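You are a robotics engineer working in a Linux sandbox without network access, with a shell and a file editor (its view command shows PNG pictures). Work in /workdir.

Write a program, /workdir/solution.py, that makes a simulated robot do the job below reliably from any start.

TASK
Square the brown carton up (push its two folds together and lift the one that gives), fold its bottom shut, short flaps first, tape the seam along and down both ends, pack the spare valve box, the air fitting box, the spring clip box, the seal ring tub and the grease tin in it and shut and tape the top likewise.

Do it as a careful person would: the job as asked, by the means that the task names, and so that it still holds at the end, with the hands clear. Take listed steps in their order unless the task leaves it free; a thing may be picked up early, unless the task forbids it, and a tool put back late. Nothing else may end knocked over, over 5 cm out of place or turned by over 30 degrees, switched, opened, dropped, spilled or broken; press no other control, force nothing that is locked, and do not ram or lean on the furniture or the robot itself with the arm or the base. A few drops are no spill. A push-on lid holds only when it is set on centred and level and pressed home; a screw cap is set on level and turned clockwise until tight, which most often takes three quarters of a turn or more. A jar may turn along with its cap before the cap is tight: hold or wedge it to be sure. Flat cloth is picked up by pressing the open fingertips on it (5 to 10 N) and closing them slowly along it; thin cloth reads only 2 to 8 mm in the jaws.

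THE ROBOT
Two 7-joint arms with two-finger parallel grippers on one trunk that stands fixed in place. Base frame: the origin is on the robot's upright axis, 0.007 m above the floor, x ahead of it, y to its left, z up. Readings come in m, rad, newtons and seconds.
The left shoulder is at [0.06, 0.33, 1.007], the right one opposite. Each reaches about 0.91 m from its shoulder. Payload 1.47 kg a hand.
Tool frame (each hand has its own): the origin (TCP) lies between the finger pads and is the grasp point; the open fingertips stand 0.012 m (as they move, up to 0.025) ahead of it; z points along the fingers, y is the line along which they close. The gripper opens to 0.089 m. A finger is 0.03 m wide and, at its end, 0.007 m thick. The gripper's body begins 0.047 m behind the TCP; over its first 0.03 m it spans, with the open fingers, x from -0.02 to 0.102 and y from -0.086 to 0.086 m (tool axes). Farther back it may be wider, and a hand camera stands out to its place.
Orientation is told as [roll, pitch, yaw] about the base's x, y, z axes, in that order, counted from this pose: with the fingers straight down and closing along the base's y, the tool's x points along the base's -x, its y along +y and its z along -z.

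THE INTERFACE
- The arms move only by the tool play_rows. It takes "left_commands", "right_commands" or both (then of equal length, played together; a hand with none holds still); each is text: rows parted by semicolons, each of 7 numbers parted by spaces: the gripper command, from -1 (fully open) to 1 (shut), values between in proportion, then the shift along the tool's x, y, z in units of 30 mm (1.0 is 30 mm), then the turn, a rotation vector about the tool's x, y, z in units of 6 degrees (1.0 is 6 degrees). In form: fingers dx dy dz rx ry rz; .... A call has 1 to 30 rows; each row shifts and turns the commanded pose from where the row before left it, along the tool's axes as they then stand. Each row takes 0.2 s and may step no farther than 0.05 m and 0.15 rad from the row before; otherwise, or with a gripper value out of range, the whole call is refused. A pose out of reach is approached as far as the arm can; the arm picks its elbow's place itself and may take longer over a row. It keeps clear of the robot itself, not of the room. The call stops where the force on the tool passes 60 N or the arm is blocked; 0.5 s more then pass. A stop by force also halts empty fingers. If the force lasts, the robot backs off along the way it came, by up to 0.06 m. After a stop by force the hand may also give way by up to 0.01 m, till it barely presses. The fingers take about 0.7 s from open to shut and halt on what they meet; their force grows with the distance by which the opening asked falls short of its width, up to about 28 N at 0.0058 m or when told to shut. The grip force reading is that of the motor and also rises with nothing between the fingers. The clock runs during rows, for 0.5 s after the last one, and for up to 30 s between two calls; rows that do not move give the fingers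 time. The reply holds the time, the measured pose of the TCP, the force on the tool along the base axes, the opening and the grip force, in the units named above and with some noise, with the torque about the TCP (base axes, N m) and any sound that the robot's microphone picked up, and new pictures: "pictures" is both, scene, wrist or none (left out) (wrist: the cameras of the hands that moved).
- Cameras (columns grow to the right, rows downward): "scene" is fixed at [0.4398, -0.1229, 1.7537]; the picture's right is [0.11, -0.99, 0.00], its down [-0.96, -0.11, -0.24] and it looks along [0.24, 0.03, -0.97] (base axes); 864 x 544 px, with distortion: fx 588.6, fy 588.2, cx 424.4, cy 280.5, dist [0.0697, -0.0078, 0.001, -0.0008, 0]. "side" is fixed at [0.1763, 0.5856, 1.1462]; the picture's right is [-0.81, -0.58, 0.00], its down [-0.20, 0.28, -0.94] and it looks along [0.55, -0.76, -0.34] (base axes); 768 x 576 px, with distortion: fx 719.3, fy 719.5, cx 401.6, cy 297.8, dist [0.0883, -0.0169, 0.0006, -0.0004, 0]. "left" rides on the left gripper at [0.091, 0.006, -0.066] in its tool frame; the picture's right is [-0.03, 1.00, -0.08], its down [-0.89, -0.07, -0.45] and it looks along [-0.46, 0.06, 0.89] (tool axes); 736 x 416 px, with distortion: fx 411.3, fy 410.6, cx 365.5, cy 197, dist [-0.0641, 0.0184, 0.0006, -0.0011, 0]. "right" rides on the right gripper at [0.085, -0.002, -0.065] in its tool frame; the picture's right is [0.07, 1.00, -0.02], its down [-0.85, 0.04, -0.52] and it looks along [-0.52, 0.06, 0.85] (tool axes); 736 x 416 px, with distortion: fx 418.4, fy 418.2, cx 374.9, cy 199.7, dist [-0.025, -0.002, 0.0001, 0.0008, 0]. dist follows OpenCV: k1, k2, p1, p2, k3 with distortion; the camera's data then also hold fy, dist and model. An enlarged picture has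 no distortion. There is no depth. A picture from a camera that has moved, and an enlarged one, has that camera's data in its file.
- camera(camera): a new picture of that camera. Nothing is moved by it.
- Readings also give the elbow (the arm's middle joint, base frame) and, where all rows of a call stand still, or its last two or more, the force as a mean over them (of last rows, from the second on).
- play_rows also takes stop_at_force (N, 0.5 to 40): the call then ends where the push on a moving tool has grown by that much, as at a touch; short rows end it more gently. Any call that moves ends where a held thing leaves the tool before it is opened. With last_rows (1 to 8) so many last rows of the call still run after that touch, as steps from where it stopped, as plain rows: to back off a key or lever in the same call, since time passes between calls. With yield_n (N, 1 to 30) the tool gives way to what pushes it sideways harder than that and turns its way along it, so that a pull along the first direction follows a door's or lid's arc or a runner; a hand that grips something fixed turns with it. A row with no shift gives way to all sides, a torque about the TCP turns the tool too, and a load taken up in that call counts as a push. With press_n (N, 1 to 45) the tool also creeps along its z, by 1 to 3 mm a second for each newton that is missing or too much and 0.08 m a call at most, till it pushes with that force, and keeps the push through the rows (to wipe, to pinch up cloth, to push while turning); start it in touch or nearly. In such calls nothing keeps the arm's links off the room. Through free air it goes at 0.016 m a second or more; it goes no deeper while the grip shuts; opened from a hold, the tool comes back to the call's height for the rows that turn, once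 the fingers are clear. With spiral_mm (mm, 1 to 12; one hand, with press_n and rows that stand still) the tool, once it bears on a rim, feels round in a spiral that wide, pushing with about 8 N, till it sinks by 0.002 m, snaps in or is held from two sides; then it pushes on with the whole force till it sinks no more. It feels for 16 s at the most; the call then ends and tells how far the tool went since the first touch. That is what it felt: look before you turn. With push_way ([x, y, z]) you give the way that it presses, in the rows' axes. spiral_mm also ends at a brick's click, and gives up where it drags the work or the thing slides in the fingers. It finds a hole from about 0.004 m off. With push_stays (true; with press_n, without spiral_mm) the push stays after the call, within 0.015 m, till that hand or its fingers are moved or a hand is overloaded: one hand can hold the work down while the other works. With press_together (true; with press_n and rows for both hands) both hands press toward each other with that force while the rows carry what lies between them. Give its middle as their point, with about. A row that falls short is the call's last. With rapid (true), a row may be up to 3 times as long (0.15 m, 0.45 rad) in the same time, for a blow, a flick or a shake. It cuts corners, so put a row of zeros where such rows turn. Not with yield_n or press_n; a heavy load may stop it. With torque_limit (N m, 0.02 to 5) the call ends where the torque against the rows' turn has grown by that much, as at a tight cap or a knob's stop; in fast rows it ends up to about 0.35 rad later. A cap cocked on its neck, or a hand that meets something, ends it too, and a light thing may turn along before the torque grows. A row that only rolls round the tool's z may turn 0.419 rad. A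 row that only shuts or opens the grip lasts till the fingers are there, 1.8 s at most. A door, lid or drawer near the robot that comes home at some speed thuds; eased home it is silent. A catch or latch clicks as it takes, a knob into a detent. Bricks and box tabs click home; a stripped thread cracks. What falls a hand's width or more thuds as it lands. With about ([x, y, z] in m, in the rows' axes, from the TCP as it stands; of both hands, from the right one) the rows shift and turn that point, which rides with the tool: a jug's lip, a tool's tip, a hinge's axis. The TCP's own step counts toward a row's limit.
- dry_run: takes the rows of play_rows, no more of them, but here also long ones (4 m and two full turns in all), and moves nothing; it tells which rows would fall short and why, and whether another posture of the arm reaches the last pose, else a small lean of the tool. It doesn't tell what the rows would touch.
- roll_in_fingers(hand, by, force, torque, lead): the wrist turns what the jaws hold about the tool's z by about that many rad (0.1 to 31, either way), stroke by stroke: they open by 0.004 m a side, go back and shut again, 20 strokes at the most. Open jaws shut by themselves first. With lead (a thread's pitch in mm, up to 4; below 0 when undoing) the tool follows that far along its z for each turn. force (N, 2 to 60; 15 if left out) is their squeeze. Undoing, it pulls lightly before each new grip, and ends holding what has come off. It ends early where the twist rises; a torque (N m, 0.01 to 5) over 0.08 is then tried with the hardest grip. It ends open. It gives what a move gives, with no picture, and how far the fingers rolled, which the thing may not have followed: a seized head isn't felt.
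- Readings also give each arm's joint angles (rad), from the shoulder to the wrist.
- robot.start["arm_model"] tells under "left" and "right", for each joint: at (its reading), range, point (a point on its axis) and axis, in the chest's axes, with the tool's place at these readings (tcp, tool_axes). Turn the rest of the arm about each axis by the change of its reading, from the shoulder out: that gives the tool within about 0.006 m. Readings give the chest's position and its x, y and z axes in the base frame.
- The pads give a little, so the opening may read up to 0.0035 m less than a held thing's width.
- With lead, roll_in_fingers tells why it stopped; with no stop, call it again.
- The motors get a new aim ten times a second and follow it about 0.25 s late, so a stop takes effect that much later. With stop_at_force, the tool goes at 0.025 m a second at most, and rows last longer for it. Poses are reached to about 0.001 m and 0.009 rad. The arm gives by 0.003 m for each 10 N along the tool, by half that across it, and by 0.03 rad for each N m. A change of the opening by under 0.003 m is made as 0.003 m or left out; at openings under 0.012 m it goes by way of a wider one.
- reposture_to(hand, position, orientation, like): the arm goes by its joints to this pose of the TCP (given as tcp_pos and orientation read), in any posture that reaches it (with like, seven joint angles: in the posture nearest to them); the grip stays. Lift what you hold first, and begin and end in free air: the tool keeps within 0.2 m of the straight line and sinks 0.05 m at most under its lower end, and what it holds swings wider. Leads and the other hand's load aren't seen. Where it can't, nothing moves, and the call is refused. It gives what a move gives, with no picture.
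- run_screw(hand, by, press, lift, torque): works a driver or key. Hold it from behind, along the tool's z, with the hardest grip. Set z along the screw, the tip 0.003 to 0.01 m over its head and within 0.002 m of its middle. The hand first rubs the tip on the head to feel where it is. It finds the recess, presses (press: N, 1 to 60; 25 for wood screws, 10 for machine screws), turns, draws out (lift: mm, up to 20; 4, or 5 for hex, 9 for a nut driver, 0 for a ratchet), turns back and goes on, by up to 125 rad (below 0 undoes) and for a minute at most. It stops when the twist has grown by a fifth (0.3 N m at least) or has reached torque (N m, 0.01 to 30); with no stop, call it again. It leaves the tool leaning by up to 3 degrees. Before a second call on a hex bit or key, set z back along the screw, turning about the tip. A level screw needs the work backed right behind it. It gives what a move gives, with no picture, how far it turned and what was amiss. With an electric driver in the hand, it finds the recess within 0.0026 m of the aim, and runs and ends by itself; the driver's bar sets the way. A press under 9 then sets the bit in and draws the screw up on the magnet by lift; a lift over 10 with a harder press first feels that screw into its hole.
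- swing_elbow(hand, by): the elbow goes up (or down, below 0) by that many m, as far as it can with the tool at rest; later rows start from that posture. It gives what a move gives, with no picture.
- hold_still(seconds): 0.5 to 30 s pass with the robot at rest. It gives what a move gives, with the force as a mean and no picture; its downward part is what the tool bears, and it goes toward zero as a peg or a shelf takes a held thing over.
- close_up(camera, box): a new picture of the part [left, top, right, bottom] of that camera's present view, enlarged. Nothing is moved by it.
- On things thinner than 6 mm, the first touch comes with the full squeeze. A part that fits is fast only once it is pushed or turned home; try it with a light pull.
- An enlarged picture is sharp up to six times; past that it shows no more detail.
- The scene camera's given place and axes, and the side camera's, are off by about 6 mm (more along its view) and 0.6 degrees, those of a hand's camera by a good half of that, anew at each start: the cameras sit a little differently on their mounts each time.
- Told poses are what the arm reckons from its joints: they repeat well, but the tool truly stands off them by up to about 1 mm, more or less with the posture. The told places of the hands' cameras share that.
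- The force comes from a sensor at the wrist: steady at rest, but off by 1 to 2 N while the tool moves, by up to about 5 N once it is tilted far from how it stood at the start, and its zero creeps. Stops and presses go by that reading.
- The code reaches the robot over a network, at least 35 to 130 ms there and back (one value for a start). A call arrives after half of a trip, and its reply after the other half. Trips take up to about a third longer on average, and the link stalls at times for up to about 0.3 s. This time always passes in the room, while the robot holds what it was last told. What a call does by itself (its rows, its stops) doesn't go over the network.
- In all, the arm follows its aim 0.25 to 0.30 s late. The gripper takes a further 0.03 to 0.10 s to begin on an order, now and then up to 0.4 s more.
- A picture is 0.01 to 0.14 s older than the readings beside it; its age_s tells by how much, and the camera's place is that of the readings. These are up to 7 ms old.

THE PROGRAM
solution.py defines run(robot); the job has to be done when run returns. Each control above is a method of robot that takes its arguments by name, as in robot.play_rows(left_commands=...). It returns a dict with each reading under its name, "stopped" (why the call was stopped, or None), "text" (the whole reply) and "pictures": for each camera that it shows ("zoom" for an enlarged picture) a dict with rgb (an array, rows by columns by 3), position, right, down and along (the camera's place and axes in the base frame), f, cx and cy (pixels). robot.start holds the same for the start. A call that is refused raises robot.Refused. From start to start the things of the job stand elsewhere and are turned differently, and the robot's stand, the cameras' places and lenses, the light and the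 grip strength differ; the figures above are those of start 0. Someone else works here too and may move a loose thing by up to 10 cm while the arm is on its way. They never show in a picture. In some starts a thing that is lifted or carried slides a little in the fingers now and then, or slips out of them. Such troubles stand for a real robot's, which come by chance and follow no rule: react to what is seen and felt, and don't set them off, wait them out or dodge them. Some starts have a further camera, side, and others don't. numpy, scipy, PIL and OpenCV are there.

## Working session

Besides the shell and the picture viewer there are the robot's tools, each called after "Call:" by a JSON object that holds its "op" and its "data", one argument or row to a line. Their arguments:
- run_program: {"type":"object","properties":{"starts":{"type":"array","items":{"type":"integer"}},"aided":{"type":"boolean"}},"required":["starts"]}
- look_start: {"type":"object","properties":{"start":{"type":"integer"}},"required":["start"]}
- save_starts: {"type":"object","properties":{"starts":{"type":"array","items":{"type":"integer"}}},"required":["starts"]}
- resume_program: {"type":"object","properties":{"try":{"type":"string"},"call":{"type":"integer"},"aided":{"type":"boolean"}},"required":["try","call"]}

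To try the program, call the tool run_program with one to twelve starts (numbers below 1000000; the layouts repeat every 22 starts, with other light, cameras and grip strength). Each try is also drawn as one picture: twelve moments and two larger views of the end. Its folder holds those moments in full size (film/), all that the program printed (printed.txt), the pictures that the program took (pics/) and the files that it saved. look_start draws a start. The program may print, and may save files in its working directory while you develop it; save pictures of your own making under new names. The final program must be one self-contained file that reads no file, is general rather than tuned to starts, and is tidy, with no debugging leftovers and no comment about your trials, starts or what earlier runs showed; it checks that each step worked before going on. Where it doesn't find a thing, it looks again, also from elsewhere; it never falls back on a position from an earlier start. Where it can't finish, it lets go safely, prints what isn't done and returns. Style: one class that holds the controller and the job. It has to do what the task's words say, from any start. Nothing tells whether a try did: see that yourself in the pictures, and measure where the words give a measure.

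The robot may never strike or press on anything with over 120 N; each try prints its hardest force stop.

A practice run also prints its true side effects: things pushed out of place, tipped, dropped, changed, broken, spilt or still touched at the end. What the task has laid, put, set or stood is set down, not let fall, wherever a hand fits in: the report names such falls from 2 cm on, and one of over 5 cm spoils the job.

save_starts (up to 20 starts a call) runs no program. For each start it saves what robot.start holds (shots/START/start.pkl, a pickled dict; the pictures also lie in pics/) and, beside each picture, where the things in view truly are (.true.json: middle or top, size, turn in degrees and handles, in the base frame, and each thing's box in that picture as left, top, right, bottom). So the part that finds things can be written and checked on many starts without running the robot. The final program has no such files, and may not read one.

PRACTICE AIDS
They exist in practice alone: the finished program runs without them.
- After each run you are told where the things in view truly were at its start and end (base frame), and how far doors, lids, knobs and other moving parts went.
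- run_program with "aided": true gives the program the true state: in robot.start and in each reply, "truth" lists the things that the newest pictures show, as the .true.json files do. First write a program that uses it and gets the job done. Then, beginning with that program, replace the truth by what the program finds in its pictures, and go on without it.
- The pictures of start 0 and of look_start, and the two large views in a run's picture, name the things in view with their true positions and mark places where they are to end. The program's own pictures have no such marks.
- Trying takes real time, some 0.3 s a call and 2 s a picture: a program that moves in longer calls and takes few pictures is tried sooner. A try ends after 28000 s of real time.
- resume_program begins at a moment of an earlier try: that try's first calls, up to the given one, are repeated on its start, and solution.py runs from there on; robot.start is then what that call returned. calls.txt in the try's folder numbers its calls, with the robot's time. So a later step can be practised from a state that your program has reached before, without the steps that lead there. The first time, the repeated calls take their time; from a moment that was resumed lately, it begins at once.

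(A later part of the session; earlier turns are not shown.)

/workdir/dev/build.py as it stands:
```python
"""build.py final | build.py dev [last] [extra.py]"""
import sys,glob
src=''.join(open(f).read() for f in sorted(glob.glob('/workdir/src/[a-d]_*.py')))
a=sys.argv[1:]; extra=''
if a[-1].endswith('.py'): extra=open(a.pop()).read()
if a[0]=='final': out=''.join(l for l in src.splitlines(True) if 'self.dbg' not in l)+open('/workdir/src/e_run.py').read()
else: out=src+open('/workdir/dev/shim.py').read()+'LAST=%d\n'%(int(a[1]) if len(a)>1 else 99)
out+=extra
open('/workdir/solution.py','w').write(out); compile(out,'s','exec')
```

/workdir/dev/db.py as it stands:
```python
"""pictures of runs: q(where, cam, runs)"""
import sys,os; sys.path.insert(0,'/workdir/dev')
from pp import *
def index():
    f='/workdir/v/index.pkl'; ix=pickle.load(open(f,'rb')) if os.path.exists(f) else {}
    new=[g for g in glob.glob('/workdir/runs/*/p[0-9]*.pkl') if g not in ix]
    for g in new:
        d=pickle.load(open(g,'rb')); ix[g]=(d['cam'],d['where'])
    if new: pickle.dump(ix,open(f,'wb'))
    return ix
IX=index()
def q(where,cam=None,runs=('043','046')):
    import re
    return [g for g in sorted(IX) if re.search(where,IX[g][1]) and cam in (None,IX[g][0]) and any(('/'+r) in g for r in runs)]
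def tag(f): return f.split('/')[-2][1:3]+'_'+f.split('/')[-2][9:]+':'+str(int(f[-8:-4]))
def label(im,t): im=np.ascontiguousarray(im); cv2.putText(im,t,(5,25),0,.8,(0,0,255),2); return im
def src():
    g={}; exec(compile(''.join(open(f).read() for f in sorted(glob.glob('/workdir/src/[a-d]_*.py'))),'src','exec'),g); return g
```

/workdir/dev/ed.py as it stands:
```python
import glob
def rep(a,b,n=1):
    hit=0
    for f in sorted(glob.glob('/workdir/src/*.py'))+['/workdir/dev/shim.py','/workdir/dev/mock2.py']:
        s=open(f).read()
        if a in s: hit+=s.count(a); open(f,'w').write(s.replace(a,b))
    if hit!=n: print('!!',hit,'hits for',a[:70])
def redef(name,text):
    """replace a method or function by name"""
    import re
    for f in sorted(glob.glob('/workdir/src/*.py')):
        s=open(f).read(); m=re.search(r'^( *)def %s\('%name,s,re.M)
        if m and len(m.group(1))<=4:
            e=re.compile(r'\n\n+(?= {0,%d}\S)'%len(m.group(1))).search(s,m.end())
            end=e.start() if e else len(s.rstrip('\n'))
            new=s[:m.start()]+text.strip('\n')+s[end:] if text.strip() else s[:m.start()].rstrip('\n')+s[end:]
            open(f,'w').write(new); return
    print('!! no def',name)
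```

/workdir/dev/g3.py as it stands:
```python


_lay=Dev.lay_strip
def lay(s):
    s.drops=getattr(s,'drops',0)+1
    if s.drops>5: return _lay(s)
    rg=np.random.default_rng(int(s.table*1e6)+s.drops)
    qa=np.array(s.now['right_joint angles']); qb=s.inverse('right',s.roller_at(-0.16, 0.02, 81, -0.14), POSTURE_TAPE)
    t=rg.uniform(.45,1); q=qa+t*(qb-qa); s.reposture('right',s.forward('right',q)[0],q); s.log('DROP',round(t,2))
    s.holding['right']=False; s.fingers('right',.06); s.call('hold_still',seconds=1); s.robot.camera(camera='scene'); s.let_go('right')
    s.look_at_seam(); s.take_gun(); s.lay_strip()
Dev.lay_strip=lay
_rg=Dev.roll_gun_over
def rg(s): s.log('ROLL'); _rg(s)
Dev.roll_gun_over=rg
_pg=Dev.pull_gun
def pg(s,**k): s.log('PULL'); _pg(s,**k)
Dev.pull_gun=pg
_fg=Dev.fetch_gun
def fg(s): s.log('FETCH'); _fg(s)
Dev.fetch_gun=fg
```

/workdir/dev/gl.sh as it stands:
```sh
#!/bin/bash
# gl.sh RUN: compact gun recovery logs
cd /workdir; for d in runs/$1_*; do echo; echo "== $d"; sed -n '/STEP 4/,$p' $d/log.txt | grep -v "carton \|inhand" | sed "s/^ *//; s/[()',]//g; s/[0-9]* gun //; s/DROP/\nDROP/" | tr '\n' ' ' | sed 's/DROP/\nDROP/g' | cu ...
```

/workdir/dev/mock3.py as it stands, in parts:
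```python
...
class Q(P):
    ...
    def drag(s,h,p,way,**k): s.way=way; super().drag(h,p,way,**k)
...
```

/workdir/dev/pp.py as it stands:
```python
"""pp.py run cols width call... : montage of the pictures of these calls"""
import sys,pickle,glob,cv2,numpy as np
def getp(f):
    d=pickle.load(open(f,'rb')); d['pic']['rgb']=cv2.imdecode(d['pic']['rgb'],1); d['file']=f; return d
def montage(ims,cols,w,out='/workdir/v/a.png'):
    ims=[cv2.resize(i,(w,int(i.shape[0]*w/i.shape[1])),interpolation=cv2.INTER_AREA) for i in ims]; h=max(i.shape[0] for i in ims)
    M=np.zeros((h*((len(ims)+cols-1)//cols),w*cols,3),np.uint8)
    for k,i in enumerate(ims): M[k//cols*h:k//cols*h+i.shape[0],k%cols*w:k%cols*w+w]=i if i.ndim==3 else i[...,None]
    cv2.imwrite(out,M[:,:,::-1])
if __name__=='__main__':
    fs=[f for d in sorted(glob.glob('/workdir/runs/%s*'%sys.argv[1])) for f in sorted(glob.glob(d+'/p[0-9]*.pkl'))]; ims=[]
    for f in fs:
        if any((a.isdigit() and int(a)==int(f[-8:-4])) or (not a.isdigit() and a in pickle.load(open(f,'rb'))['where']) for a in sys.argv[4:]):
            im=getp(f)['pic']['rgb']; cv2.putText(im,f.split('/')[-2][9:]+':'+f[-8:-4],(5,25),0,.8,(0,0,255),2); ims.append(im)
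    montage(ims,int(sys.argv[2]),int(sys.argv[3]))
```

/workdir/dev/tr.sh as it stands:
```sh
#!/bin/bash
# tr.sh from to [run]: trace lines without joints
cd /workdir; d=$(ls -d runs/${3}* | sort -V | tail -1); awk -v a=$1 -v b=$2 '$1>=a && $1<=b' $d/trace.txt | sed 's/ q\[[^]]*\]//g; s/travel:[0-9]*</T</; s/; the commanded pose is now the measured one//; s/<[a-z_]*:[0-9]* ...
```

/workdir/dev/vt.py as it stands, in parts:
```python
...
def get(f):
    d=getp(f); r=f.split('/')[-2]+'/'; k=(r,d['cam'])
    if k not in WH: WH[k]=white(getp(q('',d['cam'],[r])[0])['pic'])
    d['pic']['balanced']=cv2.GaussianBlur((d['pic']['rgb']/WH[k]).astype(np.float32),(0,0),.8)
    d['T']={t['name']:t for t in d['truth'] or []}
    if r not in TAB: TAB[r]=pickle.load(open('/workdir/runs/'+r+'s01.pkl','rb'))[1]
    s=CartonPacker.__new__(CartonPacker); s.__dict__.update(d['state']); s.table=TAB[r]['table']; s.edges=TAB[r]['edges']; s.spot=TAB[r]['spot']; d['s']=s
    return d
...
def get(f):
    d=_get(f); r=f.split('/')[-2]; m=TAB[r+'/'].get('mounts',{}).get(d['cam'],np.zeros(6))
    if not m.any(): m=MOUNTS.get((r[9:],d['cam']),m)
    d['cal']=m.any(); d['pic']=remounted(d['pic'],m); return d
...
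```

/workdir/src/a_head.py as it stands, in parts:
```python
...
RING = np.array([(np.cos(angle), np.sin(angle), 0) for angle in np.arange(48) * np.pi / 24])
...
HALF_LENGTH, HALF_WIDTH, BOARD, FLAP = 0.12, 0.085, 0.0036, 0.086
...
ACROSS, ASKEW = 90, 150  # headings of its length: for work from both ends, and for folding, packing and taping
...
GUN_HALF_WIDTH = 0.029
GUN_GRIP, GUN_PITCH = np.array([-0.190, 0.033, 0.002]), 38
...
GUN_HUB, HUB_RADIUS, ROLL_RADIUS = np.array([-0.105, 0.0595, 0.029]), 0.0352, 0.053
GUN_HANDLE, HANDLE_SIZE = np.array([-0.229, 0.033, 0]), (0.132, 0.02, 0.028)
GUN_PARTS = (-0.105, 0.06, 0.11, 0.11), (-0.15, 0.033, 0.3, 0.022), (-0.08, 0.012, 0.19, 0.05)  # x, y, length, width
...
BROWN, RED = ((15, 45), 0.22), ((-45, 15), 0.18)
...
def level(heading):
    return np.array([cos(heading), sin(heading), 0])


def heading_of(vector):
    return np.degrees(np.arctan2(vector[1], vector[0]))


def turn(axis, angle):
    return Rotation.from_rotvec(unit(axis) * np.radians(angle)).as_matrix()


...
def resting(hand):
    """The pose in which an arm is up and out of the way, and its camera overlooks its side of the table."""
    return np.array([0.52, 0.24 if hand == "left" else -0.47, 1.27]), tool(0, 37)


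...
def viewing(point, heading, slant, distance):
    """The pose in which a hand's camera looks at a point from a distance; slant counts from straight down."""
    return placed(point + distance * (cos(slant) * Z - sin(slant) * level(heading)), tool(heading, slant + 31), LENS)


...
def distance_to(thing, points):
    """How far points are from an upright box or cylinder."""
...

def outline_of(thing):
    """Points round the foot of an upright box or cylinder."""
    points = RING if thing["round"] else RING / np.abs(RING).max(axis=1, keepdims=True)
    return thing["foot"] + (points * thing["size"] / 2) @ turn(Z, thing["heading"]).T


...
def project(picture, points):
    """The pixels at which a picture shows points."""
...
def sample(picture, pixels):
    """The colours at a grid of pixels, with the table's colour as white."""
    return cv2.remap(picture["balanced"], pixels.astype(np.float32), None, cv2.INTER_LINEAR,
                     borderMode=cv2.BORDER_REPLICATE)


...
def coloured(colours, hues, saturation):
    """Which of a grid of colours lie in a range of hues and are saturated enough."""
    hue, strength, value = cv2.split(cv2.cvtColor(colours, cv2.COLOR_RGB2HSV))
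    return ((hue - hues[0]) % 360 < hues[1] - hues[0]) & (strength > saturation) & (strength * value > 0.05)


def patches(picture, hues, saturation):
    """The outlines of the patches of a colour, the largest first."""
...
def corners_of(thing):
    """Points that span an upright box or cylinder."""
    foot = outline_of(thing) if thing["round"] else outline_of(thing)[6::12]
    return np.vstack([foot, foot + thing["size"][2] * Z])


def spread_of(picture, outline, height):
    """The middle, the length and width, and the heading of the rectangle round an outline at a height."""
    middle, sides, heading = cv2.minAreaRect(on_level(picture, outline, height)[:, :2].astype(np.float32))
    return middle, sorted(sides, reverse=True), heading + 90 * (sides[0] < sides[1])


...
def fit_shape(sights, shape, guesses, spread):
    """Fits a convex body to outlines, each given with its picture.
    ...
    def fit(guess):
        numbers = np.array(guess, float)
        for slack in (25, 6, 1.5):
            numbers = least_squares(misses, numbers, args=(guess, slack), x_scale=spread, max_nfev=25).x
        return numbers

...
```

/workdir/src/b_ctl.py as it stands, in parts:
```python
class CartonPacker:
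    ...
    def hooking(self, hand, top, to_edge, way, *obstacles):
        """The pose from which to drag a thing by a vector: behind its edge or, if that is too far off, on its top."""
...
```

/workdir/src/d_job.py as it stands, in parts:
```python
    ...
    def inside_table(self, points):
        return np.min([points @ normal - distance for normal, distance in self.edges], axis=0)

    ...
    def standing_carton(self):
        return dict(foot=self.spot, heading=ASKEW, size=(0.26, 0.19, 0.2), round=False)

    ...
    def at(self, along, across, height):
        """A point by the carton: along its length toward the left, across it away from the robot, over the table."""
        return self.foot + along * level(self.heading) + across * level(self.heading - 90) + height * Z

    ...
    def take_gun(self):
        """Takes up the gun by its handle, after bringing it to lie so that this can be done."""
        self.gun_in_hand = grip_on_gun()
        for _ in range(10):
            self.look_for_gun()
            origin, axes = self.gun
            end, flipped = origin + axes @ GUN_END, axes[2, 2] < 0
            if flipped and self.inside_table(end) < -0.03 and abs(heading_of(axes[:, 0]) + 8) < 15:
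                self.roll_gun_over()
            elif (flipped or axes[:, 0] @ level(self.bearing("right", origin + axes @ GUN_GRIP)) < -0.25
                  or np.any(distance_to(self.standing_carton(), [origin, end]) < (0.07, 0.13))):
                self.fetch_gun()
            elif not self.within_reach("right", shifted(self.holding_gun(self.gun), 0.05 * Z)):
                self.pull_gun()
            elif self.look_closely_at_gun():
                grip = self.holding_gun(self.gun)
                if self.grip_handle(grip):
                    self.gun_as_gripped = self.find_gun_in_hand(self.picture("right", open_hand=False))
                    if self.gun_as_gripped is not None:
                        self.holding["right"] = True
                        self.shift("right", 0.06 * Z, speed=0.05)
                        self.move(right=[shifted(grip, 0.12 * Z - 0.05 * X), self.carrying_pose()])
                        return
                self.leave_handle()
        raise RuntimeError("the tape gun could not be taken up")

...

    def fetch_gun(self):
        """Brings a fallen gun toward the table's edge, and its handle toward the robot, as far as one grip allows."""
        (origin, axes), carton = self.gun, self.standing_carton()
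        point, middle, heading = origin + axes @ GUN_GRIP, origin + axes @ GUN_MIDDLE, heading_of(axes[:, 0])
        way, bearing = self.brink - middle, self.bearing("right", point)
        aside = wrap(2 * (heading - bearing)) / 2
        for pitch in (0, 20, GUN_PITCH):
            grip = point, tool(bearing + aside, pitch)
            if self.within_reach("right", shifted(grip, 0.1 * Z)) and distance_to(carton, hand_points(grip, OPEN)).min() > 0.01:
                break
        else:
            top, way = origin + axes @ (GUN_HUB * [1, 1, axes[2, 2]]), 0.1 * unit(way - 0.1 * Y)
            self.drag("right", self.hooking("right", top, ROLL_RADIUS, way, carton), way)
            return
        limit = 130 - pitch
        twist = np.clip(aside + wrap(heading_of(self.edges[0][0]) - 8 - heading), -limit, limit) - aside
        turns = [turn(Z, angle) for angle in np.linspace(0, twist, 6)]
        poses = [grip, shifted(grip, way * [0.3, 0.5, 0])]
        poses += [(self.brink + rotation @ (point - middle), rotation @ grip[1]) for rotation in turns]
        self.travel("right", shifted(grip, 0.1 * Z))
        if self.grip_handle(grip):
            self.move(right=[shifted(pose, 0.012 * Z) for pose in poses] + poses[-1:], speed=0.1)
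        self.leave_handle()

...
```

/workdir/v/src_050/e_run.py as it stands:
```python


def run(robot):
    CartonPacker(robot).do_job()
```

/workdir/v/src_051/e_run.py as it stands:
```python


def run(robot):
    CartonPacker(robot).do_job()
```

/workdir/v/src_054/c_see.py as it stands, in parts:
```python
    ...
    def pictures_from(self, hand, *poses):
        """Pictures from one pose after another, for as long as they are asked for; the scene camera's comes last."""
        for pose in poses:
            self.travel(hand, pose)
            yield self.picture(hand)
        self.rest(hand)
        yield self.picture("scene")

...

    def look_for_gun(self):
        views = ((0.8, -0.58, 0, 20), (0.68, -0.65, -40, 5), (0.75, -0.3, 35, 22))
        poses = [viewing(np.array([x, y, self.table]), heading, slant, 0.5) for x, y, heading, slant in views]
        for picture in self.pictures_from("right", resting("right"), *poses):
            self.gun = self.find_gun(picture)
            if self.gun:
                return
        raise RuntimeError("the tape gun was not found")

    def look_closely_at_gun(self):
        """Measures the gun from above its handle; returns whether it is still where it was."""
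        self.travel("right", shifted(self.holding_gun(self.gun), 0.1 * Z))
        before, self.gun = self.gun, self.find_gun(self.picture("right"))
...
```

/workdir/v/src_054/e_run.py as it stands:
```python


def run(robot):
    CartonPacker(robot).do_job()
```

View /workdir/v/a.png

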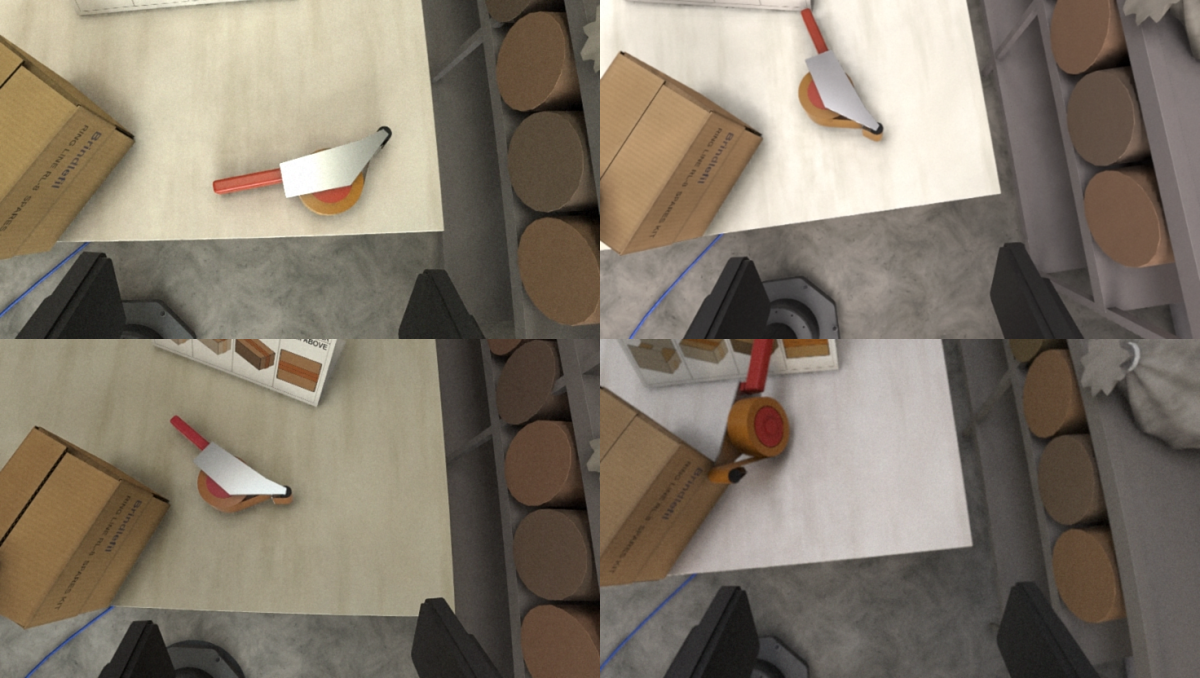

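```bash
cd /workdir; grep -n "def find_gun(" -A48 src/c_see.py
```

```text
116:    def find_gun(self, picture):
117-        """The pose of the tape gun on the table, by its red hub and its red handle, or None."""
118-        middle, hubs, handles = self.table + GUN_HALF_WIDTH, [], []
119-
120-        def hub(x, y):
121-            return [x, y, middle + GUN_HUB[2]] + HUB_RADIUS * RING
122-
123-        def handle(x, y, heading):
124-            return corners_of(dict(foot=[x, y, middle - HANDLE_SIZE[2] / 2], heading=heading, size=HANDLE_SIZE, round=False))
125-
126-        for outline in (outline for red in GUN_REDS for outline in patches(picture, *red)):
127-            place, (length, width), heading = spread_of(picture, outline, middle + 0.02)
128-            if 0.04 < length < 0.16 and width < 0.6 * length:
129-                handles.append(fit_shape([(picture, outline)], handle, [(*place, heading)], (0.05, 0.05, 30)))
130-            if 0.05 < length < 0.09:
131-                guesses = [place + by * level(heading + 90)[:2] for by in (0, 0.02, -0.02)]
132-                hubs.append(fit_shape([(picture, outline)], hub, guesses, (0.05, 0.05)))
133-        self.dbg = hubs, handles
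134-        hubs, handles = (sorted(fits, key=lambda fit: -fit[1]) for fits in (hubs, handles))
135-        for (centre, share), ((x, y, heading), _) in itertools.product(hubs, handles):
136-            # While the gun lies upside down, its side plate hides most of the hub.
137-            for twist, (flip, least_share) in itertools.product((0, 180), ((0, 0.4), (180, 0.22))):
138-                axes = turn(Z, heading + twist) @ turn(X, flip)
139-                origin = np.append(centre - (axes @ GUN_HUB)[:2], middle)
140-                if share > least_share and np.all(np.abs(([x, y, middle] - origin) @ axes - GUN_HANDLE) < (0.07, 0.015, 1)):
141-                    return origin, axes
142-        return None
143-
144-    def find_gun_in_hand(self, picture):
145-        """How far the gun seems to have slid and sagged in the fingers, by its hub, or None."""
146-        position, rotation = self.pose("right")
147-
148-        def hub(*slip):
149-            place, axes = grip_on_gun(*slip)
150-            return position + (GUN_HUB + HUB_RADIUS * RING - place) @ axes @ rotation.T
151-
152-        fits = [fit_shape([(picture, outline)], hub, [(0, 0, 0, 4)], (0.005, 0.002, 0.0003, 5))
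153-                for red in GUN_REDS for outline in patches(picture, *red)[:2]]
154-        fits = [fit for fit in fits if np.all(np.abs(fit[0]) < (0.014, 0.005, 0.008, 16))]
155-        slip, share = max(fits, key=lambda fit: fit[1], default=(None, 0))
156-        return slip if share > 0.2 else None
157-
158-    def shows_tape(self, picture, places):
159-        """Whether a picture shows a band unlike the card to both sides at all these places, each along and down."""
160-        top, fine = self.middle + HALF_HEIGHT + BOARD / 2, np.arange(-0.004, 0.005, 0.001)
161-        contrasts = []
162-        for along, down in places:
163-            points = np.array([[self.at(along, across + by, top - down) for by in fine] for across in (-0.036, -0.012, 0.012, 0.036)])
164-            bands = np.log(sample(picture, project(picture, points)).mean(axis=1) + 0.02)
```

```bash
cd /workdir; cat > /tmp/e.py <<'E'
exec(open('/workdir/dev/ed.py').read())
rep("point, middle, heading = origin + axes @ GUN_GRIP,","point, middle, heading = origin + axes @ GUN_HANDLE,")
rep('''            if 0.04 < length < 0.16 and width < 0.6 * length:
''','''            if place[1] < -0.9:  # beside the table
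                continue
            if 0.04 < length < 0.16 and width < 0.6 * length:
''')
E
python3 /tmp/e.py; python3 dev/build.py dev 4 dev/g3.py
```

```text
(no output)
```

Call:
{"op": "run_program", "data": {
  "starts": [139,145]
}}

```text
start 139: the program ran to its end; ended at 540 s after 316 calls; force stops 0; side effects: none; picture: runs/056_start139/film.png
truly, at the start (base frame, m): brown carton middle [0.712, -0.241, 0.765], turned -97.0 degrees; spare valve box middle [0.673, -0.025, 0.782], turned -178.0 degrees; brown carton inside top [0.668, -0.236, 0.852], turned -97.0 degrees; air fitting box middle [0.713, 0.207, 0.78], turned -108.0 degrees; spring clip box middle [0.542, 0.076, 0.778], turned 14.0 degrees; seal ring tub middle [0.535, -0.073, 0.784], turned -45.0 degrees; grease tin middle [0.806, 0.129, 0.78], turned -159.0 degrees; brown carton front bottom flap middle [0.619, -0.23, 0.765], turned to 0.0 degrees (shut 90.0, open 0.0); brown carton left bottom flap middle [0.627, -0.196, 0.772], turned to 0.0 degrees (shut 90.0, open 0.0); brown carton back bottom flap middle [0.598, -0.399, 0.775], turned to 0.0 degrees (shut 90.0, open 0.0); brown carton right bottom flap middle [0.598, -0.434, 0.768], turned to -0.0 degrees (shut 90.0, open 0.0); brown carton left wall middle [0.716, -0.207, 0.772], turned to 2.0 degrees (shut 90.0, open 0.0); brown carton back wall middle [0.691, -0.41, 0.775], turned to 178.0 degrees (shut 90.0, open 0.0)
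truly, at the end (base frame, m): brown carton middle [0.573, -0.159, 0.9], turned -32.0 degrees; spare valve box middle [0.656, 0.304, 0.782], turned 178.0 degrees; brown carton inside top [0.619, -0.085, 0.945], turned -32.0 degrees; air fitting box middle [0.713, 0.207, 0.78], turned -108.0 degrees; spring clip box middle [0.792, 0.288, 0.778], turned -3.0 degrees; seal ring tub middle [0.733, 0.365, 0.784], turned -6.0 degrees; grease tin middle [0.806, 0.129, 0.78], turned -159.0 degrees; brown carton back bottom flap middle [0.648, -0.04, 0.977], turned to 52.0 degrees (shut 90.0, open 0.0); brown carton left bottom flap middle [0.553, -0.043, 0.949], turned to 87.4 degrees (shut 90.0, open 0.0)
truly, parts that move: brown carton front bottom flap turns from 90 (shut) to 0 (open) degrees: 0 at the start, -0.4 to 90.3 on the way, 52 at the end; brown carton left bottom flap turns from 90 (shut) to 0 (open) degrees: 0 at the start, 0 to 98.5 on the way, 87.4 at the end; brown carton back bottom flap turns from 90 (shut) to 0 (open) degrees: 0 at the start, 0 to 90.3 on the way, 52 at the end; brown carton right bottom flap turns from 90 (shut) to 0 (open) degrees: -0 at the start, -0.1 to 97.4 on the way, 87.4 at the end; brown carton left wall turns from 90 (shut) to 0 (open) degrees: 2 at the start, 2 to 109 on the way, 89.9 at the end; brown carton back wall turns from 90 (shut) to 0 (open) degrees: 178 at the start, 45 to 178 on the way, 90.1 at the end; brown carton right wall turns from 90 (shut) to 0 (open) degrees: 2 at the start, 2 to 135 on the way, 89.9 at the end; brown carton back top flap turns from 90 (shut) to 0 (open) degrees: 0 at the start, -0.2 to 0.2 on the way, -0.2 at the end

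start 145: the program ran to its end; ended at 591 s after 331 calls; force stops 0; side effects: none; picture: runs/056_start145/film.png
truly, at the start (base frame, m): brown carton middle [0.645, -0.269, 0.762], turned -89.0 degrees; spare valve box middle [0.644, -0.073, 0.779], turned -14.0 degrees; brown carton inside top [0.6, -0.27, 0.849], turned -89.0 degrees; air fitting box middle [0.718, 0.164, 0.777], turned -171.0 degrees; spring clip box middle [0.594, 0.036, 0.775], turned -144.0 degrees; seal ring tub middle [0.539, -0.107, 0.781], turned -43.0 degrees; grease tin middle [0.712, 0.035, 0.777], turned 114.0 degrees; brown carton back bottom flap middle [0.555, -0.441, 0.772], turned to 0.0 degrees (shut 90.0, open 0.0); brown carton right bottom flap middle [0.56, -0.476, 0.765], turned to -0.0 degrees (shut 90.0, open 0.0); brown carton front bottom flap middle [0.551, -0.271, 0.762], turned to 0.0 degrees (shut 90.0, open 0.0); brown carton left bottom flap middle [0.554, -0.236, 0.769], turned to 0.0 degrees (shut 90.0, open 0.0); brown carton back wall middle [0.649, -0.439, 0.772], turned to 178.0 degrees (shut 90.0, open 0.0); brown carton right wall middle [0.65, -0.474, 0.765], turned to 2.0 degrees (shut 90.0, open 0.0); brown carton left wall middle [0.644, -0.234, 0.769], turned to 2.0 degrees (shut 90.0, open 0.0); brown carton back top flap middle [0.743, -0.436, 0.772], turned to 0.0 degrees (shut 90.0, open 0.0); brown carton right top flap middle [0.74, -0.472, 0.765], turned to -0.0 degrees (shut 90.0, open 0.0)
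truly, at the end (base frame, m): brown carton middle [0.583, -0.162, 0.897], turned -33.0 degrees; spare valve box middle [0.655, 0.318, 0.779], turned -1.0 degrees; brown carton inside top [0.63, -0.089, 0.941], turned -33.0 degrees; air fitting box middle [0.718, 0.164, 0.777], turned -171.0 degrees; spring clip box middle [0.716, 0.244, 0.775], turned 173.0 degrees; seal ring tub middle [0.789, 0.303, 0.781], turned 27.0 degrees; grease tin middle [0.626, 0.23, 0.777], turned 128.0 degrees; brown carton back bottom flap middle [0.658, -0.044, 0.974], turned to 52.0 degrees (shut 90.0, open 0.0); brown carton left bottom flap middle [0.563, -0.046, 0.946], turned to 87.4 degrees (shut 90.0, open 0.0)
truly, parts that move: brown carton back bottom flap turns from 90 (shut) to 0 (open) degrees: 0 at the start, 0 to 90.3 on the way, 52 at the end; brown carton right bottom flap turns from 90 (shut) to 0 (open) degrees: -0 at the start, -0 to 95 on the way, 87.4 at the end; brown carton front bottom flap turns from 90 (shut) to 0 (open) degrees: 0 at the start, 0 to 90.3 on the way, 52 at the end; brown carton left bottom flap turns from 90 (shut) to 0 (open) degrees: 0 at the start, 0 to 98.4 on the way, 87.4 at the end; brown carton back wall turns from 90 (shut) to 0 (open) degrees: 178 at the start, 45 to 178 on the way, 90.1 at the end; brown carton right wall turns from 90 (shut) to 0 (open) degrees: 2 at the start, 2 to 135 on the way, 89.9 at the end; brown carton left wall turns from 90 (shut) to 0 (open) degrees: 2 at the start, 2 to 109.3 on the way, 89.9 at the end; brown carton back top flap turns from 90 (shut) to 0 (open) degrees: 0 at the start, 0 to 0.2 on the way, 0 at the end
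```

```bash
cd /workdir; dev/gl.sh 056; grep -c "thud" runs/056*/trace.txt; grep "leant\|passed its" runs/056*/trace.txt | cut -c1-200
```

```text
== runs/056_start139
STEP 4 tape_seam call 191 t 356 [754 -628] 1 1 [754 -630] 0 1 205  
DROP 0.91 None [908 -395] 115 1 216 FETCH [823 -456] 116 1 225 FETCH [744 -508] 130 1 234 FETCH [613 -509] 71 1 [613 -511] 71 1 253  
DROP 0.77 None None None None None ! 270 the tapewas not found look_for_gun:803<take_gun:1357<lay:1772 None None None None None ! 284 the tapewas not found look_for_gun:803<take_gun:1357<tape_seam:1545 None None None None None ! 298 the tapewas not found look_for_gun:803<take_gun:1357<tape_seam:1545 None None None None None ! 312 the tapewas not found look_for_gun:803<take_gun:1357<tape_seam:1545 Stopped: the tapewas

== runs/056_start145
STEP 4 tape_seam call 194 t 372 [660 -686] -28 1 [656 -684] -27 1 208  
DROP 0.59 [769 -301] -110 -1 218 FETCH [713 -388] -111 -1 228 FETCH [526 -620] -69 -1 238 FETCH [518 -614] -13 -1 248 ROLL [525 -585] -11 1 [520 -583] -11 1 267  
DROP 0.67 None None None None None ! 285 the tapewas not found look_for_gun:803<take_gun:1357<lay:1772 None None None None None ! 299 the tapewas not found look_for_gun:803<take_gun:1357<tape_seam:1545 None None None None None ! 313 the tapewas not found look_for_gun:803<take_gun:1357<tape_seam:1545 None None None None None ! 327 the tapewas not found look_for_gun:803<take_gun:1357<tape_seam:1545 Stopped: the tapewas
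runs/056_start139/trace.txt:2
runs/056_start145/trace.txt:2
```

```bash
cd /workdir; (dev/tr.sh 249 257 056_start145) | sed 's/l p\[[^r]* r p/r p/'; python3 - <<'E'
import sys,glob; sys.path.insert(0,'dev')
from pp import *
ims=[getp(f)['pic']['rgb'] for f in ['runs/056_start139/p0262.pkl','runs/056_start139/p0270.pkl','runs/056_start145/p0277.pkl','runs/056_start145/p0285.pkl']]
montage(ims,2,600)
E
```

```text
249 476 T r p[395 -567 869] F[-0.2 -0.6 1.1] o88.3/0 
250 478 grip_handle:1382 r p[395 -568 835] F[-0.4 -0.7 1.3] o49.7/0 
251 480 grip_handle:1383 r p[394 -568 789] F[-0.4 -0.5 1.3] o49.7/0 
252 482 fingers:483 r p[394 -567 790] F[-0.2 -0.3 2.0] o22.1/28 
253 488 roll_gun_over:1444 r p[395 -567 790] F[-0.5 -0.1 0.5] o22.1/28 
254 489 fingers:483 r p[395 -567 790] F[-0.3 -0.7 1.3] o49.7/0 
255 493 roll_gun_over:1446 r p[395 -568 911] F[-0.4 -0.5 0.7] o49.7/0 
256 496 T r p[520 -470 1270] F[0.0 -0.6 0.2] o49.7/0 
257 498 fingers:483 r p[520 -470 1270] F[-0.1 -0.6 0.3] o88.3/0 
```

View /workdir/v/a.png

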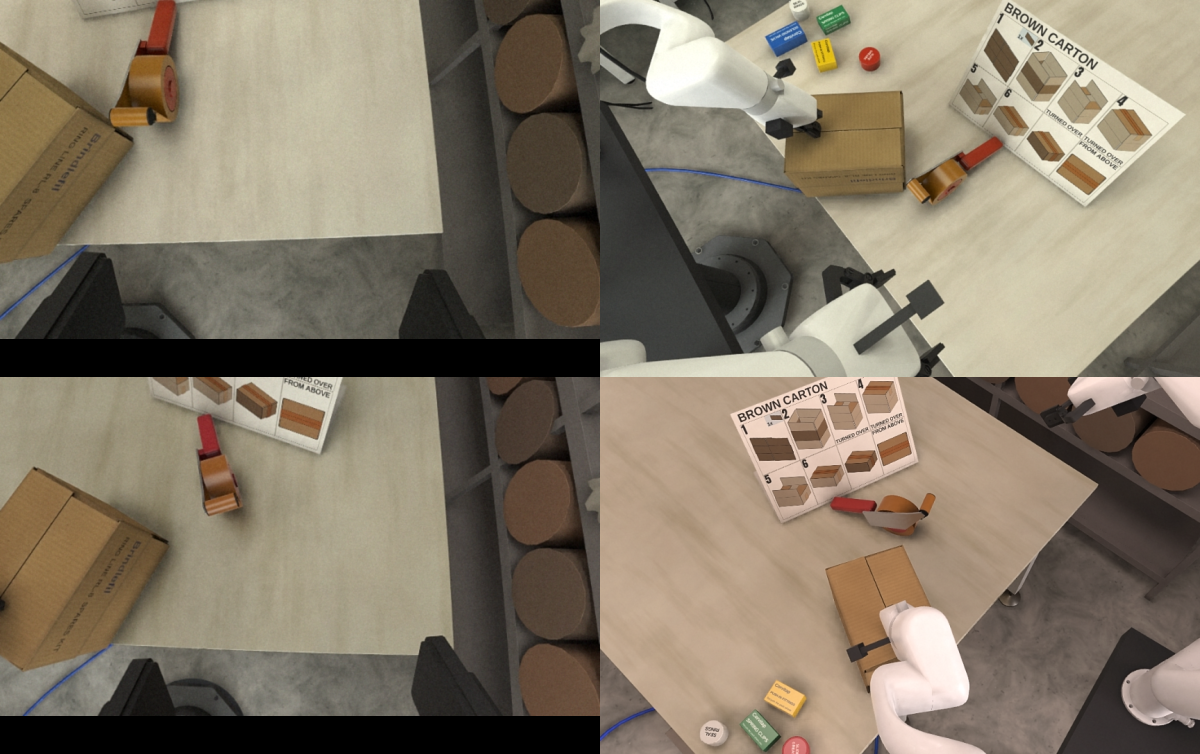

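```bash
cd /workdir; sed -n 165,290p src/a_head.py; grep -n "def pictures_from" -A14 src/c_see.py; cat dev/vt.py | head -30
```

```text
def project(picture, points):
    """The pixels at which a picture shows points."""
    axes = np.array([picture["right"], picture["down"], picture["along"]])
    local = (points - np.asarray(picture["position"])) @ axes.T
    x, y = local[..., 0] / local[..., 2], local[..., 1] / local[..., 2]
    k1, k2, p1, p2, k3 = picture.get("dist", np.zeros(5))
    r2 = x * x + y * y
    gain = 1 + r2 * (k1 + r2 * (k2 + r2 * k3))
    u = x * gain + 2 * p1 * x * y + p2 * (r2 + 2 * x * x)
    v = y * gain + p1 * (r2 + 2 * y * y) + 2 * p2 * x * y
    return np.stack([picture["f"] * u + picture["cx"], picture.get("fy", picture["f"]) * v + picture["cy"]], -1)


def rays(picture, pixels):
    """The directions in which a picture's pixels look."""
    lens = np.array([[picture["f"], 0, picture["cx"]], [0, picture.get("fy", picture["f"]), picture["cy"]], [0, 0, 1]])
    pixels = np.asarray(pixels, float).reshape(-1, 1, 2)
    flat = cv2.undistortPoints(pixels, lens, np.asarray(picture.get("dist", np.zeros(5)), float)).reshape(-1, 2)
    return flat @ np.array([picture["right"], picture["down"]]) + picture["along"]


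def on_level(picture, pixels, height):
    """The points at a height that a picture shows at pixels."""
    ways = rays(picture, pixels)
    return picture["position"] + ways * (height - picture["position"][2]) / ways[:, 2:]


def remounted(picture, error):
    """A picture with its camera shifted and turned (in rad) along its own axes."""
    axes = np.array([picture["right"], picture["down"], picture["along"]])
    right, down, along = Rotation.from_rotvec(error[3:]).as_matrix() @ axes
    return dict(picture, position=picture["position"] + error[:3] @ axes, right=right, down=down, along=along)


def mount_error(pictures):
    """The shift and turn of a camera with which its rays to the features that its pictures share come to meet."""
    sift, pairs = cv2.SIFT_create(contrastThreshold=0.015), {}
    features = [sift.detectAndCompute(cv2.cvtColor(picture["rgb"], cv2.COLOR_RGB2GRAY), None) for picture in pictures]
    for a, b in itertools.combinations(range(len(pictures)), 2):
        pixels = [(features[a][0][best.queryIdx].pt, features[b][0][best.trainIdx].pt)
                  for best, second in cv2.BFMatcher().knnMatch(features[a][1], features[b][1], 2)
                  if best.distance < 0.75 * second.distance]
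        if pixels:
            pairs[a, b] = np.array(pixels) - 0.25  # SIFT tells its places a quarter of a pixel too far on
    spread = np.repeat([0.0035, 0.006], 3)

    def misses(error, slack):
        views, terms = [remounted(picture, error) for picture in pictures], [0.3 * error / spread]
        for (a, b), pixels in pairs.items():
            base = unit(views[a]["position"] - views[b]["position"])
            ways = np.array([rays(views[a], pixels[:, 0]), rays(views[b], pixels[:, 1])])
            normals = np.cross(ways, base)
            gaps = views[a]["f"] * np.sum(normals[0] * ways[1], axis=1) / np.linalg.norm(normals, axis=(0, 2))
            terms.append(gaps / np.hypot(slack, gaps))
        return np.concatenate(terms)

    error = np.zeros(6)
    for slack in (6, 2, 0.7):
        error = least_squares(misses, error, args=(slack,), x_scale=spread).x
    return error


def sample(picture, pixels):
    """The colours at a grid of pixels, with the table's colour as white."""
    return cv2.remap(picture["balanced"], pixels.astype(np.float32), None, cv2.INTER_LINEAR,
                     borderMode=cv2.BORDER_REPLICATE)


def in_view(picture, pixels, margin=3):
    return np.all((pixels > margin) & (pixels < np.array(picture["rgb"].shape[1::-1]) - 1 - margin), axis=-1)


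def coloured(colours, hues, saturation):
    """Which of a grid of colours lie in a range of hues and are saturated enough."""
    hue, strength, value = cv2.split(cv2.cvtColor(colours, cv2.COLOR_RGB2HSV))
    return ((hue - hues[0]) % 360 < hues[1] - hues[0]) & (strength > saturation) & (strength * value > 0.05)


def patches(picture, hues, saturation):
    """The outlines of the patches of a colour, the largest first."""
    mask = cv2.morphologyEx(coloured(picture["balanced"], hues, saturation).astype(np.uint8), cv2.MORPH_CLOSE, None)
    cv2.drawContours(mask, cv2.findContours(mask, cv2.RETR_EXTERNAL, cv2.CHAIN_APPROX_NONE)[0], -1, 1, cv2.FILLED)
    mask = cv2.morphologyEx(mask, cv2.MORPH_OPEN, cv2.getStructuringElement(cv2.MORPH_ELLIPSE, (9, 9)))
    outlines = cv2.findContours(mask, cv2.RETR_EXTERNAL, cv2.CHAIN_APPROX_NONE)[0]
    return [sharpened(picture, outline[:, 0].astype(float), np.ptp)
            for outline in sorted(outlines, key=cv2.contourArea, reverse=True) if in_view(picture, outline).sum() > 45]


def sharpened(picture, outline, measure):
    """An outline, moved to where a measure of colour drops most steeply, and without the picture's border."""
    normals = (np.roll(outline, 3, axis=0) - np.roll(outline, -3, axis=0))[:, ::-1] * [1, -1]
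    normals /= np.linalg.norm(normals, axis=1, keepdims=True) + 1e-9
    lines = outline[:, None] + np.arange(-3, 2.1, 0.2)[:, None] * normals[:, None]
    inner, outer = (measure(sample(picture, lines + by * normals[:, None]), axis=2) for by in (-1, 1))
    return lines[np.arange(len(outline)), np.argmax(inner - outer, axis=1)][in_view(picture, outline)]


def corners_of(thing):
    """Points that span an upright box or cylinder."""
    foot = outline_of(thing) if thing["round"] else outline_of(thing)[6::12]
    return np.vstack([foot, foot + thing["size"][2] * Z])


def spread_of(picture, outline, height):
    """The middle, the length and width, and the heading of the rectangle round an outline at a height."""
    middle, sides, heading = cv2.minAreaRect(on_level(picture, outline, height)[:, :2].astype(np.float32))
    return middle, sorted(sides, reverse=True), heading + 90 * (sides[0] < sides[1])


def silhouette(picture, corners):
    """The polygon as which a picture, once rid of its distortion, shows a convex body."""
    pixels = project({**picture, "dist": np.zeros(5)}, corners)
    return pixels[cv2.convexHull(pixels.astype(np.float32), returnPoints=False)[:, 0]]


def fit_shape(sights, shape, guesses, spread):
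    """Fits a convex body to outlines, each given with its picture.

    shape turns numbers into the body's corners; they are sought about each of the guesses, give or take spread.
    Returns the best numbers, and the share of the body's silhouette that the first outline bears out.
    """
    sights = [(picture, project({**picture, "dist": np.zeros(5)}, picture["position"] + rays(picture, outline)))
              for picture, outline in sights if len(outline)]

    def misses(numbers, guess, slack):
188:    def pictures_from(self, hand, *poses):
189-        """Pictures from one pose after another, for as long as they are asked for; the scene camera's comes last."""
190-        for pose in poses:
191-            self.travel(hand, pose)
192-            yield self.picture(hand)
193-        self.rest(hand)
194-        yield self.picture("scene")
195-
196-    def calibrate(self, hand):
197-        """Finds how far a hand's camera is off its given place, by views from several sides, which it returns."""
198-        point = np.array([0.64, 0.12 if hand == "left" else -0.42, self.table])
199-        views = ((45, 25, 0.5), (60, 0, 0.42), (0, -20, 0.36), (0, 0, 0.3), (0, 28, 0.34), (-60, 0, 0.42), (-45, 25, 0.5))
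200-        poses = [viewing(point, *view) for view in views] + [resting(hand)]
201-        pictures = list(itertools.islice(self.pictures_from(hand, *poses), len(poses)))
202-        self.mounts[hand] = mount_error(pictures)
"""offline harness for the vision"""
import sys,json,time; sys.path.insert(0,'/workdir/dev')
from db import *
G_=src(); globals().update({k:v for k,v in G_.items() if not k.startswith('__')})
np.set_printoptions(precision=2,suppress=True,linewidth=220)
J=lambda v,k=1:'['+' '.join('%.*f'%(k,x) for x in v)+']'
def white(p):
    P=np.array([(x,y,.76) for x in np.arange(.55,.85,.01) for y in np.arange(-.65,.3,.01)]); uv=project(p,P).round().astype(int)
    ok=(uv>=0).all(1)&(uv<p['rgb'].shape[1::-1]).all(1); c=p['rgb'][uv[ok,1],uv[ok,0]]; m=c.min(1)
    return np.median(c[m>=.85*np.percentile(m,85)],0)
WH={};TAB={}
def get(f):
    d=getp(f); r=f.split('/')[-2]+'/'; k=(r,d['cam'])
    if k not in WH: WH[k]=white(getp(q('',d['cam'],[r])[0])['pic'])
    d['pic']['balanced']=cv2.GaussianBlur((d['pic']['rgb']/WH[k]).astype(np.float32),(0,0),.8)
    d['T']={t['name']:t for t in d['truth'] or []}
    if r not in TAB: TAB[r]=pickle.load(open('/workdir/runs/'+r+'s01.pkl','rb'))[1]
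    s=CartonPacker.__new__(CartonPacker); s.__dict__.update(d['state']); s.table=TAB[r]['table']; s.edges=TAB[r]['edges']; s.spot=TAB[r]['spot']; d['s']=s
    return d
def draw(p,P,c=(0,255,255),im=None):
    im=p['rgb'].copy() if im is None else im
    u=project(p,P); h=u[cv2.convexHull(u.astype(np.float32),returnPoints=False)[:,0]]
    cv2.polylines(im,[(h*16).astype(np.int32)],True,c,1,cv2.LINE_AA,4); return im
def dots(im,u,c=(255,0,255)):
    u=np.round(u).astype(int); ok=(u>=0).all(1)&(u<im.shape[1::-1]).all(1); im[u[ok,1],u[ok,0]]=c; return im
MOUNTS=pickle.load(open('/workdir/v/mounts.pkl','rb'))
_get=get
def get(f):
    d=_get(f); r=f.split('/')[-2]; m=TAB[r+'/'].get('mounts',{}).get(d['cam'],np.zeros(6))
    if not m.any(): m=MOUNTS.get((r[9:],d['cam']),m)
```

```bash
cd /workdir; cat > /tmp/e.py <<'E'
exec(open('/workdir/dev/ed.py').read())
redef('find_gun','''    def find_gun_parts(self, picture):
        """The fits of the tape gun's red hub, and those of its red handle, to what a picture shows; the best first."""
        middle, hubs, handles = self.table + GUN_HALF_WIDTH, [], []

        def hub(x, y):
            return [x, y, middle + GUN_HUB[2]] + HUB_RADIUS * RING

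        def handle(x, y, heading):
            return corners_of(block([x, y, middle - HANDLE_SIZE[2] / 2], heading, HANDLE_SIZE))

        for outline in (outline for red in GUN_REDS for outline in patches(picture, *red)):
            place, (length, width), heading = spread_of(picture, outline, middle + 0.02)
            if place[1] < -0.9:  # beside the table
                continue
            if 0.04 < length < 0.16 and width < 0.6 * length:
                handles.append(fit_shape([(picture, outline)], handle, [(*place, heading)], (0.05, 0.05, 30)))
            if 0.05 < length < 0.09:
                guesses = [place + by * level(heading + 90)[:2] for by in (0, 0.02, -0.02)]
                hubs.append(fit_shape([(picture, outline)], hub, guesses, (0.05, 0.05)))
        self.dbg = hubs, handles
        return [sorted(fits, key=lambda fit: -fit[1]) for fits in (hubs, handles)]

    def find_gun(self, picture):
        """The pose of the tape gun if it lies on the table, on either side, or None."""
        middle = self.table + GUN_HALF_WIDTH
        for (centre, share), ((x, y, heading), _) in itertools.product(*self.find_gun_parts(picture)):
            # While the gun lies hub down, its side plate hides most of the hub.
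            for twist, (flip, least_share) in itertools.product((0, 180), ((0, 0.4), (180, 0.22))):
                axes = turn(Z, heading + twist) @ turn(X, flip)
                origin = np.append(centre - (axes @ GUN_HUB)[:2], middle)
                misfit = np.abs(([x, y, middle] - origin) @ axes - GUN_HANDLE)
                if share > least_share and misfit[0] < 0.07 and misfit[1] < 0.015:
                    return origin, axes
        return None

    def find_standing_gun(self, picture):
        """The pose of the tape gun if it stands on its roll, by its handle and the brown tape ahead of it, or None."""
        for ((x, y, heading), _), twist in itertools.product(self.find_gun_parts(picture)[1], (0, 180)):
            axes = turn(Z, heading + twist) @ turn(Y, -22) @ turn(X, -90)
            origin = [x, y, self.table + 0.036] - axes @ GUN_HANDLE
            roll = origin + (GUN_HUB * [1, 1, 0] + 0.02 * RING) @ axes.T
            brown = coloured(sample(picture, project(picture, roll[None])), *BROWN)
            if brown.mean() > 0.6 and distance_to(self.standing_carton(), roll).min() > 0:
                return origin, axes
        return None
''')
redef('look_for_gun','''    def look_for_gun(self):
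        views, pictures = ((0.8, -0.58, 0, 20), (0.68, -0.65, -40, 5), (0.75, -0.3, 35, 22)), []
        poses = [viewing(np.array([x, y, self.table]), heading, slant, 0.5) for x, y, heading, slant in views]
        for picture in self.pictures_from("right", resting("right"), *poses):
            pictures.append(picture)
            self.gun = self.find_gun(picture)
            if self.gun:
                return
        self.gun = next(filter(None, map(self.find_standing_gun, pictures)), None)
        if not self.gun:
            raise RuntimeError("the tape gun was not found")
''')
rep('''            if flipped and self.inside_table(end)''','''            if abs(axes[2, 2]) < 0.5:
                self.topple_gun()
            elif flipped and self.inside_table(end)''')
rep('''    def fetch_gun(self):
''','''    def topple_gun(self):
        """Pushes a fallen gun that stands on its roll over, away from the carton."""
        origin, axes = self.gun
        top = origin + axes @ (GUN_HUB * [1, 1, 0]) + 0.035 * Z
        way = 0.075 * axes[:, 2] * np.sign(axes[:, 2] @ [-0.3, -1, 0])
        self.drag("right", self.hooking("right", top, 0.045, way, self.standing_carton()), way)

    def fetch_gun(self):
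''')
rep('''def outline_of(''','''def block(foot, heading, size, is_round=False):
    """An upright box or cylinder: the middle of its foot, the heading of its length, and its length, width and height."""
    return dict(foot=np.array(foot), heading=heading, size=np.array(size), round=is_round)


def outline_of(''')
E
python3 /tmp/e.py; grep -n "dict(foot" src/*.py; cat > /tmp/t.py <<'E'
import sys; sys.path.insert(0,'dev')
from vt import *
for r,cs in (('056_start139',(262,264,266,268,270)),('056_start145',(277,279,281,283,285)),('055_start147',(232,234,236,238,240))):
    for c in cs:
        d=get('/workdir/runs/%s/p%04d.pkl'%(r,c)); g=d['s'].find_standing_gun(d['pic'])
        print(r,c,g and ((g[0]+g[1]@(GUN_HUB*[1,1,0]))*1000).round(), g and round(heading_of(g[1][:,0])))
E
python3 /tmp/t.py
```

```text
src/a_head.py:150:    return dict(foot=np.array(foot), heading=heading, size=np.array(size), round=is_round)
src/c_see.py:36:                    return dict(foot=np.array([x, y, self.table]), heading=heading, round=kind["round"],
src/d_job.py:47:        return dict(foot=self.at(-HALF_WIDTH, 0, 0), heading=self.heading, size=(0.42, 0.275, 0.013), round=False)
src/d_job.py:50:        return dict(foot=self.spot, heading=ASKEW, size=(0.26, 0.19, 0.2), round=False)
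src/d_job.py:148:            lane = dict(foot=(foot + point) / 2, heading=heading_of(point - foot), round=False,
src/d_job.py:267:        return min(distance_to(dict(foot=origin + axes @ [x, y, 0], heading=heading_of(axes[:, 0]),
056_start139 262 [ 742. -224.  822.] 169
056_start139 264 [ 749. -217.  822.] 166
056_start139 266 None None
056_start139 268 [ 736. -234.  822.] 174
056_start139 270 [ 742. -250.  822.] 173
056_start145 277 [ 759. -320.  818.] -176
056_start145 279 [ 756. -308.  818.] 178
056_start145 281 [ 757. -304.  818.] 177
056_start145 283 None None
056_start145 285 [ 806. -383.  818.] -149
055_start147 232 [ 817. -219.  822.] 169
055_start147 234 None None
055_start147 236 None None
055_start147 238 None None
055_start147 240 [ 807. -236.  822.] 174
```

```bash
cd /workdir; cat > /tmp/e.py <<'E'
exec(open('/workdir/dev/ed.py').read())
rep("return dict(foot=self.at(-HALF_WIDTH, 0, 0), heading=self.heading, size=(0.42, 0.275, 0.013), round=False)","return block(self.at(-HALF_WIDTH, 0, 0), self.heading, (0.42, 0.275, 0.013))")
rep("return dict(foot=self.spot, heading=ASKEW, size=(0.26, 0.19, 0.2), round=False)","return block(self.spot, ASKEW, (0.26, 0.19, 0.2))")
rep('''lane = dict(foot=(foot + point) / 2, heading=heading_of(point - foot), round=False,
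                        size=(np.linalg.norm(point - foot) + 0.14, 0.14, 0.005))''','''lane = block((foot + point) / 2, heading_of(point - foot), (np.linalg.norm(point - foot) + 0.14, 0.14, 0.005))''')
rep('''        return min(distance_to(dict(foot=origin + axes @ [x, y, 0], heading=heading_of(axes[:, 0]),
                                    size=(length, width, 0.04), round=length == width), points).min()
                   for x, y, length, width in GUN_PARTS)''','''        parts = [block(origin + axes @ [x, y, 0], heading_of(axes[:, 0]), (length, width, 0.04), length == width)
                 for x, y, length, width in GUN_PARTS]
        return min(distance_to(part, points).min() for part in parts)''')
E
python3 /tmp/e.py; sed -n 34,40p src/c_see.py;  python3 dev/build.py dev 4 dev/g3.py
```

```text
            for size in [kind["size"]] + [(length, height, width)] * (not kind["round"]):
                def item(x, y, heading, scale):
                    return dict(foot=np.array([x, y, self.table]), heading=heading, round=kind["round"],
                                size=np.multiply(size, (scale, scale, 1 if kind["round"] else scale)))

                def shape(*numbers):
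                    corners = corners_of(item(*numbers))
```

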